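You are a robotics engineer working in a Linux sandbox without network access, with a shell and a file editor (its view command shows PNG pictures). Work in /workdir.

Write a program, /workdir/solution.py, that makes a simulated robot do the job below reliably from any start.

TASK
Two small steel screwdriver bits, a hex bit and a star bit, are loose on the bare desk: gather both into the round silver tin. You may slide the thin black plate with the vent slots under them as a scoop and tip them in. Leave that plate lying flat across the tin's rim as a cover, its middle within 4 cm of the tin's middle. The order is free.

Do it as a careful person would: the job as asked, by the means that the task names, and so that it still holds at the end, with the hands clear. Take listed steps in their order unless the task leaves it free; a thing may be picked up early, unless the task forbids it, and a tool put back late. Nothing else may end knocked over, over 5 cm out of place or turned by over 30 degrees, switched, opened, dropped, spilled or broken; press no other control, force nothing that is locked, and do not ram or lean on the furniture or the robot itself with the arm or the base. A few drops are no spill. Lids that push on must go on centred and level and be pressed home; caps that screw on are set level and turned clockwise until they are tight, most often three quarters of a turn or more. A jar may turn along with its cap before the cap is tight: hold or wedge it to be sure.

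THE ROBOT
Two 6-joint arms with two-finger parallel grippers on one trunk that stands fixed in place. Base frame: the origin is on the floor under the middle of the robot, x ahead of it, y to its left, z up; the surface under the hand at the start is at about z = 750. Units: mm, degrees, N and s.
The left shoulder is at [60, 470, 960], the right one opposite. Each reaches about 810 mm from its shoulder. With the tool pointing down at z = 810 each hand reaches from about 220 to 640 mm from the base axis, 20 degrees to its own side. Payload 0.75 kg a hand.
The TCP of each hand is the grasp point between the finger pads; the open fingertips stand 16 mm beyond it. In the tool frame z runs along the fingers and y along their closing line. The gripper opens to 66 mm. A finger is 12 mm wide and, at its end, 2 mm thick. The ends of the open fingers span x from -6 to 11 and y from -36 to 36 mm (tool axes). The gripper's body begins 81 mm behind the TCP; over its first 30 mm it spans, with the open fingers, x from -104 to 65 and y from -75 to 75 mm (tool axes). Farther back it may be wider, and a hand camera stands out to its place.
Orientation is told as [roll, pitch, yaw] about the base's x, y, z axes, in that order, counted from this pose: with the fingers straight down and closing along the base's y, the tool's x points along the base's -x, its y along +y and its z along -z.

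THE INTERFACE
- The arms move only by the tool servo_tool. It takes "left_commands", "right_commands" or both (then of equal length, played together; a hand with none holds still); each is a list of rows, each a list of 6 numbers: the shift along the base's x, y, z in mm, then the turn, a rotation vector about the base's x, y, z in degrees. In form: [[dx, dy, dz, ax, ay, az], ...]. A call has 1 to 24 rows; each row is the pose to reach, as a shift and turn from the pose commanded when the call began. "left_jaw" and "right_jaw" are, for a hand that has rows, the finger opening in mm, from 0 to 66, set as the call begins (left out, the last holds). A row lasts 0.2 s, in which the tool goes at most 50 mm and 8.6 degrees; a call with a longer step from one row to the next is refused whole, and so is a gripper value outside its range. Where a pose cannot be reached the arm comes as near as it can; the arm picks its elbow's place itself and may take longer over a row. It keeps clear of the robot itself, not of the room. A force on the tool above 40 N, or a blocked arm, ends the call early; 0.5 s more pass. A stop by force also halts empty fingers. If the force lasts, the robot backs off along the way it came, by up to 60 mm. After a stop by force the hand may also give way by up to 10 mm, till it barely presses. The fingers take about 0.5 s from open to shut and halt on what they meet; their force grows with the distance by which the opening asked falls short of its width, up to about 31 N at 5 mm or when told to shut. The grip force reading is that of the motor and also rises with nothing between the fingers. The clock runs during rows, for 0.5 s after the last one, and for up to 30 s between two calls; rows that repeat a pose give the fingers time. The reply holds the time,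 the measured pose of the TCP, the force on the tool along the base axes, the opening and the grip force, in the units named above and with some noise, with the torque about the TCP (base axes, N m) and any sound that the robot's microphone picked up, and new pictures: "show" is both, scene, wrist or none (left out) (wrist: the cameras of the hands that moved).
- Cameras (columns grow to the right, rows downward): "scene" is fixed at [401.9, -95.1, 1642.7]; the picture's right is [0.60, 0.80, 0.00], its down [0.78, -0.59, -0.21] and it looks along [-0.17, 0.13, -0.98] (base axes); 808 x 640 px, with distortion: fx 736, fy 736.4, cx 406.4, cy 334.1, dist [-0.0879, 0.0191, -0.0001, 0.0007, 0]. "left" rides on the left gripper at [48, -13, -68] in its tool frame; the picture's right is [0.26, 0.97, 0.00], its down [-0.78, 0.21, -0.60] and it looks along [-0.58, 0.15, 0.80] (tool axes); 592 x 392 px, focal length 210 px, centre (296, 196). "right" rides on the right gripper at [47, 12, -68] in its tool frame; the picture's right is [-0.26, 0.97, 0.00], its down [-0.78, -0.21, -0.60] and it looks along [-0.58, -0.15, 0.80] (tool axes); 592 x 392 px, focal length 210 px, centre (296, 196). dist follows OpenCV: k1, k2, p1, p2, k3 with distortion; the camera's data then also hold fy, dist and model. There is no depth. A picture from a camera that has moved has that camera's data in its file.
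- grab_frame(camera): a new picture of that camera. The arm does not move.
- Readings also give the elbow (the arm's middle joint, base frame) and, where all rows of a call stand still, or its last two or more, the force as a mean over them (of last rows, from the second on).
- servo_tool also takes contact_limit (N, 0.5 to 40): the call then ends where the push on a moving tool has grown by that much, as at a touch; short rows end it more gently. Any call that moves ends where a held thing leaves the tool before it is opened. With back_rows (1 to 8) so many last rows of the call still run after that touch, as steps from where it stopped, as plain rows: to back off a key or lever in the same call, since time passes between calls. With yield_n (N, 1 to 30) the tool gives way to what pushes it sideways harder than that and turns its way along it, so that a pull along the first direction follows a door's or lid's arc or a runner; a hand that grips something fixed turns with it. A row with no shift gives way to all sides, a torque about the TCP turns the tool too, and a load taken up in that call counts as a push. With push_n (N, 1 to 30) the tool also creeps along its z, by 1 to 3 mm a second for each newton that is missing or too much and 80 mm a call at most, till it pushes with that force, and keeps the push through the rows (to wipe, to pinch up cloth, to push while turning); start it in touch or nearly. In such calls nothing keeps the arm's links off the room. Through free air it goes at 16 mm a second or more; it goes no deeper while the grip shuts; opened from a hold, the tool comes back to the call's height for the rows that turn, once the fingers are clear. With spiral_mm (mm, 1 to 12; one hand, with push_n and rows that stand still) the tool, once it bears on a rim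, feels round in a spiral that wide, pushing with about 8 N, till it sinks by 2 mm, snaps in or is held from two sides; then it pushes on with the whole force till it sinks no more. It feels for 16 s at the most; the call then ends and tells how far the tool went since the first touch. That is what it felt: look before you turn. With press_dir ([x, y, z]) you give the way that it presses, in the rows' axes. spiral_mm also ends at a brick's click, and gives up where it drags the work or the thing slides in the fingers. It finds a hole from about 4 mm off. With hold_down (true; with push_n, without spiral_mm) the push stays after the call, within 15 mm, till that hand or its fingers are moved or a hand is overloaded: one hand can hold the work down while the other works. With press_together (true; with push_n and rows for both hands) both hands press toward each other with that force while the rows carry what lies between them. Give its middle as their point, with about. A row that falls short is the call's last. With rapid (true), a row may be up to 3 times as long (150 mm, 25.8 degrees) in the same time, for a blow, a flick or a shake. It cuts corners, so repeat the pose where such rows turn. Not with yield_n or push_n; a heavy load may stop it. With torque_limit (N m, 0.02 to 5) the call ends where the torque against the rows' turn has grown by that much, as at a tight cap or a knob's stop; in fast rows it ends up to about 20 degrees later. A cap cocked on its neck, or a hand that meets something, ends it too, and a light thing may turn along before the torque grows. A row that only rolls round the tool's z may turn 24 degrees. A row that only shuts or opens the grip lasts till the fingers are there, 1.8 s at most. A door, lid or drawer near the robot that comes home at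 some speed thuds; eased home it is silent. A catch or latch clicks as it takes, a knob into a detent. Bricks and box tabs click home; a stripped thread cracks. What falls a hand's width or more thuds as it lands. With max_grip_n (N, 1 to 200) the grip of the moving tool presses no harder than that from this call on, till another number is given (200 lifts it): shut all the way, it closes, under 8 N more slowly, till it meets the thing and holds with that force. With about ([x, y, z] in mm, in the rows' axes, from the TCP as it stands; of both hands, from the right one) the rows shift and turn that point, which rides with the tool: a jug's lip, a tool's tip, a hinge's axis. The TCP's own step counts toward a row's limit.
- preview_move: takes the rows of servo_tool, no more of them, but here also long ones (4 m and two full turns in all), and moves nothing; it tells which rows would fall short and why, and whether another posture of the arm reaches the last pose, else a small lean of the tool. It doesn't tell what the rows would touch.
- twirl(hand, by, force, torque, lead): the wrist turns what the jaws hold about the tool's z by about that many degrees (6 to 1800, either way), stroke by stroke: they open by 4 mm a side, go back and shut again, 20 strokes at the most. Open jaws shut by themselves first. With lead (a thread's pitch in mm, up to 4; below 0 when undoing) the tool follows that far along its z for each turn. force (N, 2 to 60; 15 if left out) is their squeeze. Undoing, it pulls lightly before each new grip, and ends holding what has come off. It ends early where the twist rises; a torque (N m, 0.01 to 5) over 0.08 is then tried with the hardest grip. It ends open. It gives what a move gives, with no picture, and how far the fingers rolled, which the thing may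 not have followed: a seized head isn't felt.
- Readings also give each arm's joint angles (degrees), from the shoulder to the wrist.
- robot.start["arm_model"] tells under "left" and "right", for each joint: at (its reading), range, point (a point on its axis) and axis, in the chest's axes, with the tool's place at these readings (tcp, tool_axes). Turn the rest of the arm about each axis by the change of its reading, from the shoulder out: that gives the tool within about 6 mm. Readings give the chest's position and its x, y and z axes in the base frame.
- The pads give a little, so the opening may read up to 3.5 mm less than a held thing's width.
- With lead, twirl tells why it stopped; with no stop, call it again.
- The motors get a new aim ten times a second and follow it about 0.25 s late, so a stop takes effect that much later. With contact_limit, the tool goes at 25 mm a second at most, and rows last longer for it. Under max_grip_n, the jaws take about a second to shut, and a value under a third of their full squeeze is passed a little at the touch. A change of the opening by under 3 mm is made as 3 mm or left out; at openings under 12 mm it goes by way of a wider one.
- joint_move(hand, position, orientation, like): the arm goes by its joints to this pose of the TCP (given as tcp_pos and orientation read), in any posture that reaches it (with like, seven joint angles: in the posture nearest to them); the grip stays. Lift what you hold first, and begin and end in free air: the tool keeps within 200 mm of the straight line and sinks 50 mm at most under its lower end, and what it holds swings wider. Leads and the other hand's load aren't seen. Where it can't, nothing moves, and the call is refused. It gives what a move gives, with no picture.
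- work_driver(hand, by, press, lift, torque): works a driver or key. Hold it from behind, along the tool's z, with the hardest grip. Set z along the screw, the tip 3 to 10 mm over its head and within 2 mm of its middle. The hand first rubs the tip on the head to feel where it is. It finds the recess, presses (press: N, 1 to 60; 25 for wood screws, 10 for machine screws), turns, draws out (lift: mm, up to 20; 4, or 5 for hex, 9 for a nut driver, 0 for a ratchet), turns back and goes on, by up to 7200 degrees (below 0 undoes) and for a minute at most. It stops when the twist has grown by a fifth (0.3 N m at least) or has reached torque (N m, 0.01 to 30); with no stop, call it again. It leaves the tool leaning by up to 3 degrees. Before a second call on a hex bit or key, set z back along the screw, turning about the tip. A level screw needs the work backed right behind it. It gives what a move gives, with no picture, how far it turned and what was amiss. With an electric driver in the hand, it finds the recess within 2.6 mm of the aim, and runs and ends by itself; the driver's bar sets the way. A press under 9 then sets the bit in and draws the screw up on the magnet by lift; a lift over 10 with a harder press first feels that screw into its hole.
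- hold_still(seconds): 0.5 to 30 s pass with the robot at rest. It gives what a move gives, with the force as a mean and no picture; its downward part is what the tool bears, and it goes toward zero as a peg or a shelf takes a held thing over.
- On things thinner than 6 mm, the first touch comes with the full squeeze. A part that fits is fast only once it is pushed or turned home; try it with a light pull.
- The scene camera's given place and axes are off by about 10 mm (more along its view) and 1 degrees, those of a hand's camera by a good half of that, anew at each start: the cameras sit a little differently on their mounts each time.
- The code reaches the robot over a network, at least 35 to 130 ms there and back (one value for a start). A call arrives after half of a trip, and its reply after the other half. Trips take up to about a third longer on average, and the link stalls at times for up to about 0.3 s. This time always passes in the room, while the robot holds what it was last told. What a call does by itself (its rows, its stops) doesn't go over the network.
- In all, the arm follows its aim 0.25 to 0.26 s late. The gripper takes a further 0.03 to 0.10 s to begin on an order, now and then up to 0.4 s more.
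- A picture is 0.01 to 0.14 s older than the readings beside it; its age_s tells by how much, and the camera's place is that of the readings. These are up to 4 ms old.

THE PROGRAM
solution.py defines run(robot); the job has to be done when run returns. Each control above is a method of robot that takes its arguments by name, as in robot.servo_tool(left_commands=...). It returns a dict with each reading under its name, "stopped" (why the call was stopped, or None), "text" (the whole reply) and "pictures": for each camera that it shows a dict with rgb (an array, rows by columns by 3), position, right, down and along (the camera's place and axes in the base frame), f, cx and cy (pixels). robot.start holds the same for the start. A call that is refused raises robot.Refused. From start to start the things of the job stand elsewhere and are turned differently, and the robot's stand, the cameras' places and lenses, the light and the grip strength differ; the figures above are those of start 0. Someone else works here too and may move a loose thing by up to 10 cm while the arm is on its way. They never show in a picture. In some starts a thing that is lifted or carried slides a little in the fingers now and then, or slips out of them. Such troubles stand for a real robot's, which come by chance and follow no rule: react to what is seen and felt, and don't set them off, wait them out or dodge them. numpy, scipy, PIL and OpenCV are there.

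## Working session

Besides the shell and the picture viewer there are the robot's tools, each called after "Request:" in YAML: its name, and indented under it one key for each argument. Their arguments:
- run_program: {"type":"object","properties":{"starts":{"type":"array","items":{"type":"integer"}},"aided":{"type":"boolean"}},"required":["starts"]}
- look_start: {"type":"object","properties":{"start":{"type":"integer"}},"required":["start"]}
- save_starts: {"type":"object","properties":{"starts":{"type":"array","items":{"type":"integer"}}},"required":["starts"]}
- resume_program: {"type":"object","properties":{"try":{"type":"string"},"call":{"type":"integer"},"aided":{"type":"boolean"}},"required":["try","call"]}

Start 0 reads:
time: 0.0
left_tcp_pos: [382.1, 169.7, 990.5]
left_orientation: [0.5, 0.6, 0.0]
left_wrist_force: [0.4, -0.3, 0.6]
left_ft_torque: [0.05, 0.01, 0.01]
left_gripper_width: 66.0
left_grip_force: 0.0
left_joint angles: [42.9, 17.2, 0.0, 80.2, 0.1, 83.4, 42.9]
left_elbow: [166.8, 371.1, 1228.8]
right_tcp_pos: [320.1, -151.2, 1046.1]
right_orientation: [-0.6, 0.4, 0.0]
right_wrist_force: [-0.4, 0.2, -0.4]
right_ft_torque: [0.07, -0.02, 0.01]
right_gripper_width: 66.0
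right_grip_force: 0.0
right_joint angles: [50.8, 10.7, 0.0, 78.9, 0.0, 91.1, 50.8]
right_elbow: [131.9, -381.9, 1244.0]
chest position: [-0.1, 0.1, 960.0]
chest axes: [[1.0, -0.0002, 0.0], [0.0002, 1.0, 0.0], [0.0, 0.0, 1.0]]
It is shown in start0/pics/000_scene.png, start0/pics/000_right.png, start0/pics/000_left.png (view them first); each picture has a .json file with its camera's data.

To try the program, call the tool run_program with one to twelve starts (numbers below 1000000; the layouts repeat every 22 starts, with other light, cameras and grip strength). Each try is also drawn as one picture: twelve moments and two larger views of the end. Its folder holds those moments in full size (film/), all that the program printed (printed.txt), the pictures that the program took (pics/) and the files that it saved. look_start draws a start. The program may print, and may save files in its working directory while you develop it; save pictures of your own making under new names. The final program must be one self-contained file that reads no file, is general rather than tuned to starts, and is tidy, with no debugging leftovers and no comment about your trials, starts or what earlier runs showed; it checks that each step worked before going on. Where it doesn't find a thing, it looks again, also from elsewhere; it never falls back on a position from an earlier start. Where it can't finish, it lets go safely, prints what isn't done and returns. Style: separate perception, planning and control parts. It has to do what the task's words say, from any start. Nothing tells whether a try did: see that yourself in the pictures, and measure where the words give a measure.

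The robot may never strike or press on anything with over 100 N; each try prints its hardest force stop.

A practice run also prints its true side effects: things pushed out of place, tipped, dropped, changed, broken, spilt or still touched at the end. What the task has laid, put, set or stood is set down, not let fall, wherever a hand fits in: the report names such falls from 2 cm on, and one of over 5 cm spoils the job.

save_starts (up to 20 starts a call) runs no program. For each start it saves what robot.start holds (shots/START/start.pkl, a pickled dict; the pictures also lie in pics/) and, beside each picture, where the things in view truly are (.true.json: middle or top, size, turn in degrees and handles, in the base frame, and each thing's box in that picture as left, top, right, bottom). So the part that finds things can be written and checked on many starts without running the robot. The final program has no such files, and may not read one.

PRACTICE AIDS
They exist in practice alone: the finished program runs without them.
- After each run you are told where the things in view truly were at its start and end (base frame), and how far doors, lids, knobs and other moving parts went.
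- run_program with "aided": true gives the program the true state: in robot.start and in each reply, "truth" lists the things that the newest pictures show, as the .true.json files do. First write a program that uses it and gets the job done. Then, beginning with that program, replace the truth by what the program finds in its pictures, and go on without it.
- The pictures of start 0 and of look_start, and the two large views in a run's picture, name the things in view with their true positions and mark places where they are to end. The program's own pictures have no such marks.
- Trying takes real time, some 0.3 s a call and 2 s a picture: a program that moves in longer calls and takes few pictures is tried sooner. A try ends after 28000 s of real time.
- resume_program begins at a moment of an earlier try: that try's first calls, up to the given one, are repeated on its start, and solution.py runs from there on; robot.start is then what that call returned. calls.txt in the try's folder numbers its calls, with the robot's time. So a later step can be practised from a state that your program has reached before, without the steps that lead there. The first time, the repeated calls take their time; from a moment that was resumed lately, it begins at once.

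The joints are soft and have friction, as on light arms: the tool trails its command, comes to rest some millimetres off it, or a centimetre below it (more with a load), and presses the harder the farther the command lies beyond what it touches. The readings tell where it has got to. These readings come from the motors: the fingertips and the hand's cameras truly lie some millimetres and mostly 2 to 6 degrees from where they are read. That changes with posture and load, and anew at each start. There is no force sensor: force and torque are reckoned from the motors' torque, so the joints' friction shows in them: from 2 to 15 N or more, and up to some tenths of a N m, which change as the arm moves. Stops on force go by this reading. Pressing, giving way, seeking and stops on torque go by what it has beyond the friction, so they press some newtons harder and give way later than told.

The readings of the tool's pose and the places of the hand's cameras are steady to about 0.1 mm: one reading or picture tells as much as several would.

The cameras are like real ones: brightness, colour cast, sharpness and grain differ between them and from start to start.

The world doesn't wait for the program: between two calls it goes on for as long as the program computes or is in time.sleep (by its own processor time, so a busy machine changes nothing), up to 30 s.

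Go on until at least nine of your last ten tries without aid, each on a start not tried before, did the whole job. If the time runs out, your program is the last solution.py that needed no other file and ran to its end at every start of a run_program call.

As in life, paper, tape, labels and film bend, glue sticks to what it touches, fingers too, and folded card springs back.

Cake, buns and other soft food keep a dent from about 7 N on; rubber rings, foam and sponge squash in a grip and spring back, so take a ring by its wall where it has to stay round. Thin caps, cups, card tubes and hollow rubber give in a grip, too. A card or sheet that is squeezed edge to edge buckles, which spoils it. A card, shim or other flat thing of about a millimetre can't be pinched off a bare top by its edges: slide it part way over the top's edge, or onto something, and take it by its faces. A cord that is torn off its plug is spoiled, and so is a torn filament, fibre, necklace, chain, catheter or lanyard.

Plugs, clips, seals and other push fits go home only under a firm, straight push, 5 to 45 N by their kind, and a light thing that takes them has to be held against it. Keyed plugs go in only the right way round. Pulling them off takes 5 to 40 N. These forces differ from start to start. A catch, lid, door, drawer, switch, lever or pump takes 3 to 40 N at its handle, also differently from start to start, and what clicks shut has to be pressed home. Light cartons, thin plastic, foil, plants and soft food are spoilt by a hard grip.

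```bash
cd /workdir; ls -laR . | head -50; cat start0/pics/*.json; nproc; free -g; python3 -c "import cv2, scipy, numpy; print(cv2.__version__, scipy.__version__, numpy.__version__)"
```

```text
.:
total 16
drwxr-xr-x  4 agent agent 4096 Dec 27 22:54 .
drwxr-xr-x 22 root  root  4096 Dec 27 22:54 ..
drwxr-xr-x  2 agent agent 4096 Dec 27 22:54 pics
drwxr-xr-x  3 agent agent 4096 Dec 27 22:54 start0

./pics:
total 8
drwxr-xr-x 2 agent agent 4096 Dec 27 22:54 .
drwxr-xr-x 4 agent agent 4096 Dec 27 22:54 ..

./start0:
total 12
drwxr-xr-x 3 agent agent 4096 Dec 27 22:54 .
drwxr-xr-x 4 agent agent 4096 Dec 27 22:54 ..
drwxr-xr-x 2 agent agent 4096 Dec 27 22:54 pics

./start0/pics:
total 1428
drwxr-xr-x 2 agent agent   4096 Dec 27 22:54 .
drwxr-xr-x 3 agent agent   4096 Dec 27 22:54 ..
-rw-r--r-- 1 agent agent    196 Jan  1  1970 000_left.json
-rw-r--r-- 1 agent agent 390200 Jan  1  1970 000_left.png
-rw-r--r-- 1 agent agent    196 Jan  1  1970 000_right.json
-rw-r--r-- 1 agent agent 335628 Jan  1  1970 000_right.png
-rw-r--r-- 1 agent agent    272 Jan  1  1970 000_scene.json
-rw-r--r-- 1 agent agent 712562 Jan  1  1970 000_scene.png
{"position": [335.9, 156.3, 1059.7], "right": [-0.2558, 0.9667, 0.0102], "down": [0.7823, 0.2008, 0.5897], "along": [0.5679, 0.1589, -0.8076], "f": 210.4, "cx": 296.0, "cy": 196.0, "age_s": 0.031}{"position": [272.6, -137.7, 1114.1], "right": [0.2557, 0.9667, -0.0117], "down": [0.78, -0.1991, 0.5932], "along": [0.5711, -0.1608, -0.805], "f": 210.4, "cx": 296.0, "cy": 196.0, "age_s": 0.052}{"position": [401.9, -95.1, 1642.7], "right": [0.601, 0.7992, 0.0], "down": [0.7816, -0.5878, -0.2089], "along": [-0.167, 0.1256, -0.9779], "f": 736.0, "cx": 406.4, "cy": 334.1, "fy": 736.4, "dist": [-0.0879, 0.0191, -0.0001, 0.0007, 0], "model": "radial", "age_s":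 0.044}2
               total        used        free      shared  buff/cache   available
Mem:               3           0           3           0           0           3
Swap:              0           0           0
4.12.0 1.16.1 2.3.5
```

View /workdir/start0/pics/000_scene.png

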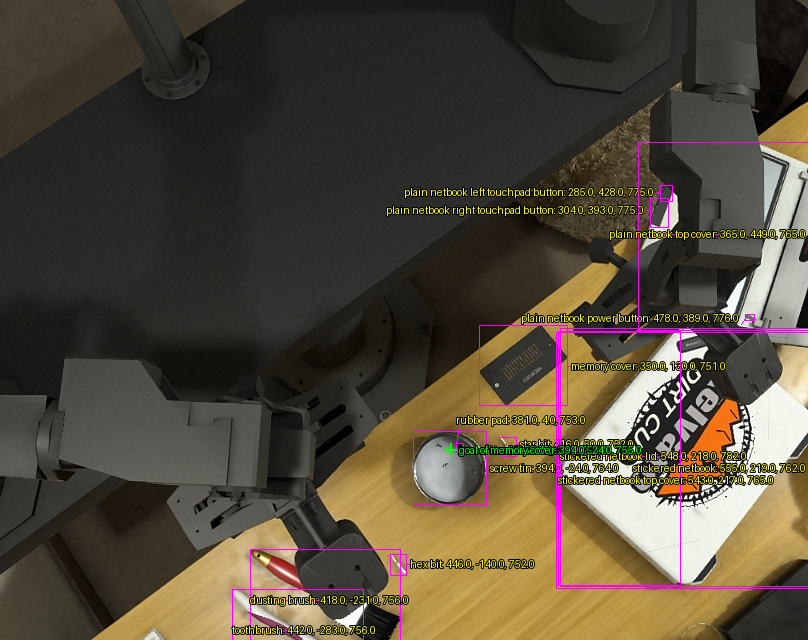

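View /workdir/start0/pics/000_right.png

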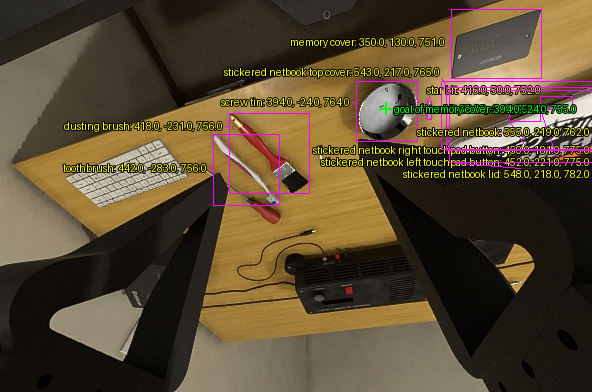

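View /workdir/start0/pics/000_left.png

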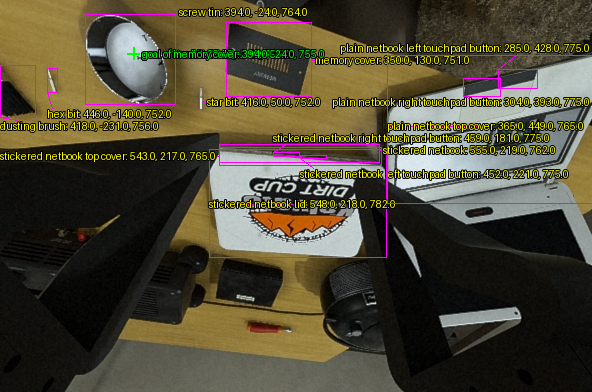

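Request:
save_starts:
  starts: [0,1,2,3,4,5,6,7,8,9,10,11,12,13,14,15,16,17,18,19]

```text
shots/0: start.pkl, pics/000_scene.true.json, pics/000_right.true.json, pics/000_left.true.json
shots/1: start.pkl, pics/000_scene.true.json, pics/000_right.true.json, pics/000_left.true.json
shots/2: start.pkl, pics/000_scene.true.json, pics/000_right.true.json, pics/000_left.true.json
shots/3: start.pkl, pics/000_scene.true.json, pics/000_right.true.json, pics/000_left.true.json
shots/4: start.pkl, pics/000_scene.true.json, pics/000_right.true.json, pics/000_left.true.json
shots/5: start.pkl, pics/000_scene.true.json, pics/000_right.true.json, pics/000_left.true.json
shots/6: start.pkl, pics/000_scene.true.json, pics/000_right.true.json, pics/000_left.true.json
shots/7: start.pkl, pics/000_scene.true.json, pics/000_right.true.json, pics/000_left.true.json
shots/8: start.pkl, pics/000_scene.true.json, pics/000_right.true.json, pics/000_left.true.json
shots/9: start.pkl, pics/000_scene.true.json, pics/000_right.true.json, pics/000_left.true.json
shots/10: start.pkl, pics/000_scene.true.json, pics/000_right.true.json, pics/000_left.true.json
shots/11: start.pkl, pics/000_scene.true.json, pics/000_right.true.json, pics/000_left.true.json
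shots/12: start.pkl, pics/000_scene.true.json, pics/000_right.true.json, pics/000_left.true.json
shots/13: start.pkl, pics/000_scene.true.json, pics/000_right.true.json, pics/000_left.true.json
shots/14: start.pkl, pics/000_scene.true.json, pics/000_right.true.json, pics/000_left.true.json
shots/15: start.pkl, pics/000_scene.true.json, pics/000_right.true.json, pics/000_left.true.json
shots/16: start.pkl, pics/000_scene.true.json, pics/000_right.true.json, pics/000_left.true.json
shots/17: start.pkl, pics/000_scene.true.json, pics/000_right.true.json, pics/000_left.true.json
shots/18: start.pkl, pics/000_scene.true.json, pics/000_right.true.json, pics/000_left.true.json
shots/19: start.pkl, pics/000_scene.true.json, pics/000_right.true.json, pics/000_left.true.json
```

```bash
cd /workdir; ls shots/0 shots/0/pics; cat shots/0/pics/000_scene.true.json; echo; python3 -c "
import pickle
s=pickle.load(open('shots/0/start.pkl','rb'))
for k,v in s.items():
    if k=='pictures':
        for c,p in v.items(): print(c,{a:(b if a!='rgb' else b.shape) for a,b in p.items()})
    else: print(k,v)
"
```

```text
shots/0:
pics
start.pkl

shots/0/pics:
000_left.json
000_left.png
000_left.true.json
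000_right.json
000_right.png
000_right.true.json
000_scene.json
000_scene.png
000_scene.true.json
{"time_s": 0.0, "things": [{"name": "hex bit", "centre": [446.0, -140.0, 752.0], "size": [4.0, 4.0, 28.0], "yaw": -90.0, "tilt": 90, "foot_top_z": [750.0, 754.0], "box": [390, 554, 406, 575]}, {"name": "screw tin", "centre": [394.0, -24.0, 764.0], "size": [86.0, 86.0, 27.0], "yaw": 93.0, "tilt": 0, "foot_top_z": [750.0, 777.0], "box": [413, 431, 486, 505]}, {"name": "star bit", "centre": [416.0, 50.0, 752.0], "size": [4.0, 4.0, 28.0], "yaw": -90.0, "tilt": 90, "foot_top_z": [750.0, 754.0], "box": [499, 437, 516, 456]}, {"name": "memory cover", "centre": [350.0, 130.0, 751.0], "size": [100.0, 54.0, 2.0], "yaw": -90.0, "tilt": 0, "foot_top_z": [750.0, 752.0], "box": [479, 325, 567, 405]}, {"name": "stickered netbook right touchpad button", "centre": [459.0, 181.0, 775.0], "handles": [[459.0, 181.0, 776.0]], "moves": "slides", "axis": [0.0, 0.0, -1.0], "now": -0.0, "shut_open": [0.0, 1.0]}, {"name": "stickered netbook left touchpad button", "centre": [452.0, 221.0, 775.0], "handles": [[452.0, 221.0, 776.0]], "moves": "slides", "axis": [0.0, 0.0, -1.0], "now": -0.0, "shut_open": [0.0, 1.0]}, {"name": "stickered netbook lid", "centre": [548.0, 218.0, 782.0], "handles": [[450.0, 200.0, 782.0]], "moves": "turns", "axis": [-0.18, 0.98, 0.0], "pivot": [641.0, 234.0, 782.0], "now": -0.0, "shut_open": [0.0, 115.0], "box": [560, 328, 814, 586]}, {"name": "stickered netbook top cover", "centre": [543.0, 217.0, 765.0], "size": [266.0, 190.0, 21.0], "yaw": -80.0, "tilt": 0, "foot_top_z": [755.0, 776.0], "box": [558, 331, 680, 585]}, {"name": "stickered netbook", "centre": [555.0, 219.0, 762.0], "size": [266.0, 214.0, 24.0], "yaw": -80.0, "tilt": 0, "foot_top_z": [750.0, 774.0], "box": [556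, 332, 812, 588]}, {"name": "rubber pad", "centre": [381.0, 4.0, 753.0], "size": [9.0, 5.0, 2.0], "yaw": 178.0, "tilt": 0, "foot_top_z": [752.0, 754.0], "box": [456, 443, 463, 451]}, {"name": "plain netbook right touchpad button", "centre": [304.0, 393.0, 775.0], "handles": [[304.0, 393.0, 776.0]], "moves": "slides", "axis": [0.0, 0.0, -1.0], "now": -0.0, "shut_open": [0.0, 1.0], "box": [650, 198, 668, 227]}, {"name": "plain netbook power button", "centre": [478.0, 389.0, 776.0], "handles": [[478.0, 389.0, 777.0]], "moves": "slides", "axis": [0.0, 0.0, -1.0], "now": -0.0, "shut_open": [0.0, 1.0], "box": [745, 314, 754, 320]}, {"name": "dusting brush", "centre": [418.0, -231.0, 756.0], "size": [190.0, 40.0, 12.0], "yaw": 23.0, "tilt": 0, "foot_top_z": [750.0, 762.0], "box": [250, 549, 400, 652]}, {"name": "toothbrush", "centre": [442.0, -283.0, 756.0], "size": [184.0, 13.0, 24.0], "yaw": 21.0, "tilt": 93, "foot_top_z": [749.0, 764.0], "box": [232, 589, 363, 679]}, {"name": "plain netbook left touchpad button", "centre": [285.0, 428.0, 775.0], "handles": [[285.0, 428.0, 776.0]], "moves": "slides", "axis": [0.0, 0.0, -1.0], "now": -0.0, "shut_open": [0.0, 1.0], "box": [660, 185, 672, 201]}, {"name": "plain netbook top cover", "centre": [365.0, 449.0, 765.0], "size": [266.0, 174.0, 21.0], "yaw": -61.0, "tilt": 0, "foot_top_z": [755.0, 776.0], "box": [638, 142, 813, 330]}]}
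stopped None
text time: 0.0
left_tcp_pos: [382.1, 169.7, 990.5]
left_orientation: [0.5, 0.6, 0.0]
left_wrist_force: [0.4, -0.3, 0.6]
left_ft_torque: [0.05, 0.01, 0.01]
left_gripper_width: 66.0
left_grip_force: 0.0
left_joint angles: [42.9, 17.2, 0.0, 80.2, 0.1, 83.4, 42.9]
left_elbow: [166.8, 371.1, 1228.8]
right_tcp_pos: [320.1, -151.2, 1046.1]
right_orientation: [-0.6, 0.4, 0.0]
right_wrist_force: [-0.4, 0.2, -0.4]
right_ft_torque: [0.07, -0.02, 0.01]
right_gripper_width: 66.0
right_grip_force: 0.0
right_joint angles: [50.8, 10.7, 0.0, 78.9, 0.0, 91.1, 50.8]
right_elbow: [131.9, -381.9, 1244.0]
chest position: [-0.1, 0.1, 960.0]
chest axes: [[1.0, -0.0002, 0.0], [0.0002, 1.0, 0.0], [0.0, 0.0, 1.0]]
time 0.0
left_tcp_pos [382.1, 169.7, 990.5]
left_orientation [0.5, 0.6, 0.0]
left_wrist_force [0.4, -0.3, 0.6]
left_ft_torque [0.05, 0.01, 0.01]
left_gripper_width 66.0
left_grip_force 0.0
left_joint angles [42.9, 17.2, 0.0, 80.2, 0.1, 83.4, 42.9]
left_elbow [166.8, 371.1, 1228.8]
right_tcp_pos [320.1, -151.2, 1046.1]
right_orientation [-0.6, 0.4, 0.0]
right_wrist_force [-0.4, 0.2, -0.4]
right_ft_torque [0.07, -0.02, 0.01]
right_gripper_width 66.0
right_grip_force 0.0
right_joint angles [50.8, 10.7, 0.0, 78.9, 0.0, 91.1, 50.8]
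right_elbow [131.9, -381.9, 1244.0]
chest position [-0.1, 0.1, 960.0]
chest axes [[1.0, -0.0002, 0.0], [0.0002, 1.0, 0.0], [0.0, 0.0, 1.0]]
scene {'position': array([ 401.9,  -95.1, 1642.7]), 'right': array([0.601 , 0.7992, 0.    ]), 'down': array([ 0.7816, -0.5878, -0.2089]), 'along': array([-0.167 ,  0.1256, -0.9779]), 'f': 736.0, 'cx': 406.4, 'cy': 334.1, 'fy': 736.4, 'dist': array([-0.0879,  0.0191, -0.0001,  0.0007,  0.    ]), 'model': 'radial', 'age_s': 0.044, 'rgb': (640, 808, 3)}
right {'position': array([ 272.6, -137.7, 1114.1]), 'right': array([ 0.2557,  0.9667, -0.0117]), 'down': array([ 0.78  , -0.1991,  0.5932]), 'along': array([ 0.5711, -0.1608, -0.805 ]), 'f': 210.4, 'cx': 296.0, 'cy': 196.0, 'age_s': 0.052, 'rgb': (392, 592, 3)}
left {'position': array([ 335.9,  156.3, 1059.7]), 'right': array([-0.2558,  0.9667,  0.0102]), 'down': array([0.7823, 0.2008, 0.5897]), 'along': array([ 0.5679,  0.1589, -0.8076]), 'f': 210.4, 'cx': 296.0, 'cy': 196.0, 'age_s': 0.031, 'rgb': (392, 592, 3)}
arm_model {'left': {'at': [42.95, 17.19, 0.0, 80.22, 0.11, 83.39, 42.89], 'range': [[-175.0, 175.0], [-104.0, 70.0], [0.0, 0.0], [2.0, 178.0], [-175.0, 175.0], [-105.0, 126.0], [-175.0, 175.0]], 'point': [[60.0, 470.0, -48.0], [60.0, 470.0, 0.0], [60.0, 470.0, 0.0], [166.5, 370.8, 269.0], [311.7, 235.7, 243.2], [384.3, 168.2, 230.4], [383.1, 169.0, 125.6]], 'axis': [[0.0, 0.0, -1.0], [0.6813, 0.732, 0.0], [0.0, 0.0, 0.0], [0.6813, 0.732, 0.0], [-0.7259, 0.6756, 0.1288], [0.6811, 0.7322, -0.0019], [0.0114, -0.008, 0.9999]], 'slides': [False, False, False, False, False, False, False], 'tcp': [382.1, 169.8, 30.6], 'tool_axes': [[-0.9999, -0.0001, 0.0106], [0.0, 1.0, 0.008], [-0.0106, 0.008, -0.9999]]}, 'right': {'at': [50.82, 10.66, 0.0, 78.93, -0.01, 91.14, 50.75], 'range': [[-175.0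, 175.0], [-104.0, 70.0], [0.0, 0.0], [2.0, 178.0], [-175.0, 175.0], [-105.0, 126.0], [-175.0, 175.0]], 'point': [[60.0, -470.0, -48.1], [60.0, -470.0, 0.0], [60.0, -470.0, 0.0], [132.0, -381.6, 283.8], [258.4, -226.6, 285.2], [321.6, -149.1, 285.9], [320.7, -150.1, 181.2]], 'axis': [[0.0, 0.0, 1.0], [-0.7751, 0.6318, 0.0], [0.0, 0.0, 0.0], [-0.7751, 0.6318, 0.0], [0.6318, 0.7751, 0.0071], [-0.7751, 0.6318, -0.0002], [-0.008, -0.01, -0.9999]], 'slides': [False, False, False, False, False, False, False], 'tcp': [320.1, -151.1, 86.2], 'tool_axes': [[-1.0, -0.0003, 0.0072], [-0.0004, 1.0, -0.01], [-0.0072, -0.01, -0.9999]]}}
```

Request:
save_starts:
  starts: [20,21,22,23,24,25,26,27,28,29,30,31,32,33,34,35,36,37,38,39]

```text
shots/20: start.pkl, pics/000_scene.true.json, pics/000_right.true.json, pics/000_left.true.json
shots/21: start.pkl, pics/000_scene.true.json, pics/000_right.true.json, pics/000_left.true.json
shots/22: start.pkl, pics/000_scene.true.json, pics/000_right.true.json, pics/000_left.true.json
shots/23: start.pkl, pics/000_scene.true.json, pics/000_right.true.json, pics/000_left.true.json
shots/24: start.pkl, pics/000_scene.true.json, pics/000_right.true.json, pics/000_left.true.json
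shots/25: start.pkl, pics/000_scene.true.json, pics/000_right.true.json, pics/000_left.true.json
shots/26: start.pkl, pics/000_scene.true.json, pics/000_right.true.json, pics/000_left.true.json
shots/27: start.pkl, pics/000_scene.true.json, pics/000_right.true.json, pics/000_left.true.json
shots/28: start.pkl, pics/000_scene.true.json, pics/000_right.true.json, pics/000_left.true.json
shots/29: start.pkl, pics/000_scene.true.json, pics/000_right.true.json, pics/000_left.true.json
shots/30: start.pkl, pics/000_scene.true.json, pics/000_right.true.json, pics/000_left.true.json
shots/31: start.pkl, pics/000_scene.true.json, pics/000_right.true.json, pics/000_left.true.json
shots/32: start.pkl, pics/000_scene.true.json, pics/000_right.true.json, pics/000_left.true.json
shots/33: start.pkl, pics/000_scene.true.json, pics/000_right.true.json, pics/000_left.true.json
shots/34: start.pkl, pics/000_scene.true.json, pics/000_right.true.json, pics/000_left.true.json
shots/35: start.pkl, pics/000_scene.true.json, pics/000_right.true.json, pics/000_left.true.json
shots/36: start.pkl, pics/000_scene.true.json, pics/000_right.true.json, pics/000_left.true.json
shots/37: start.pkl, pics/000_scene.true.json, pics/000_right.true.json, pics/000_left.true.json
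shots/38: start.pkl, pics/000_scene.true.json, pics/000_right.true.json, pics/000_left.true.json
shots/39: start.pkl, pics/000_scene.true.json, pics/000_right.true.json, pics/000_left.true.json
```

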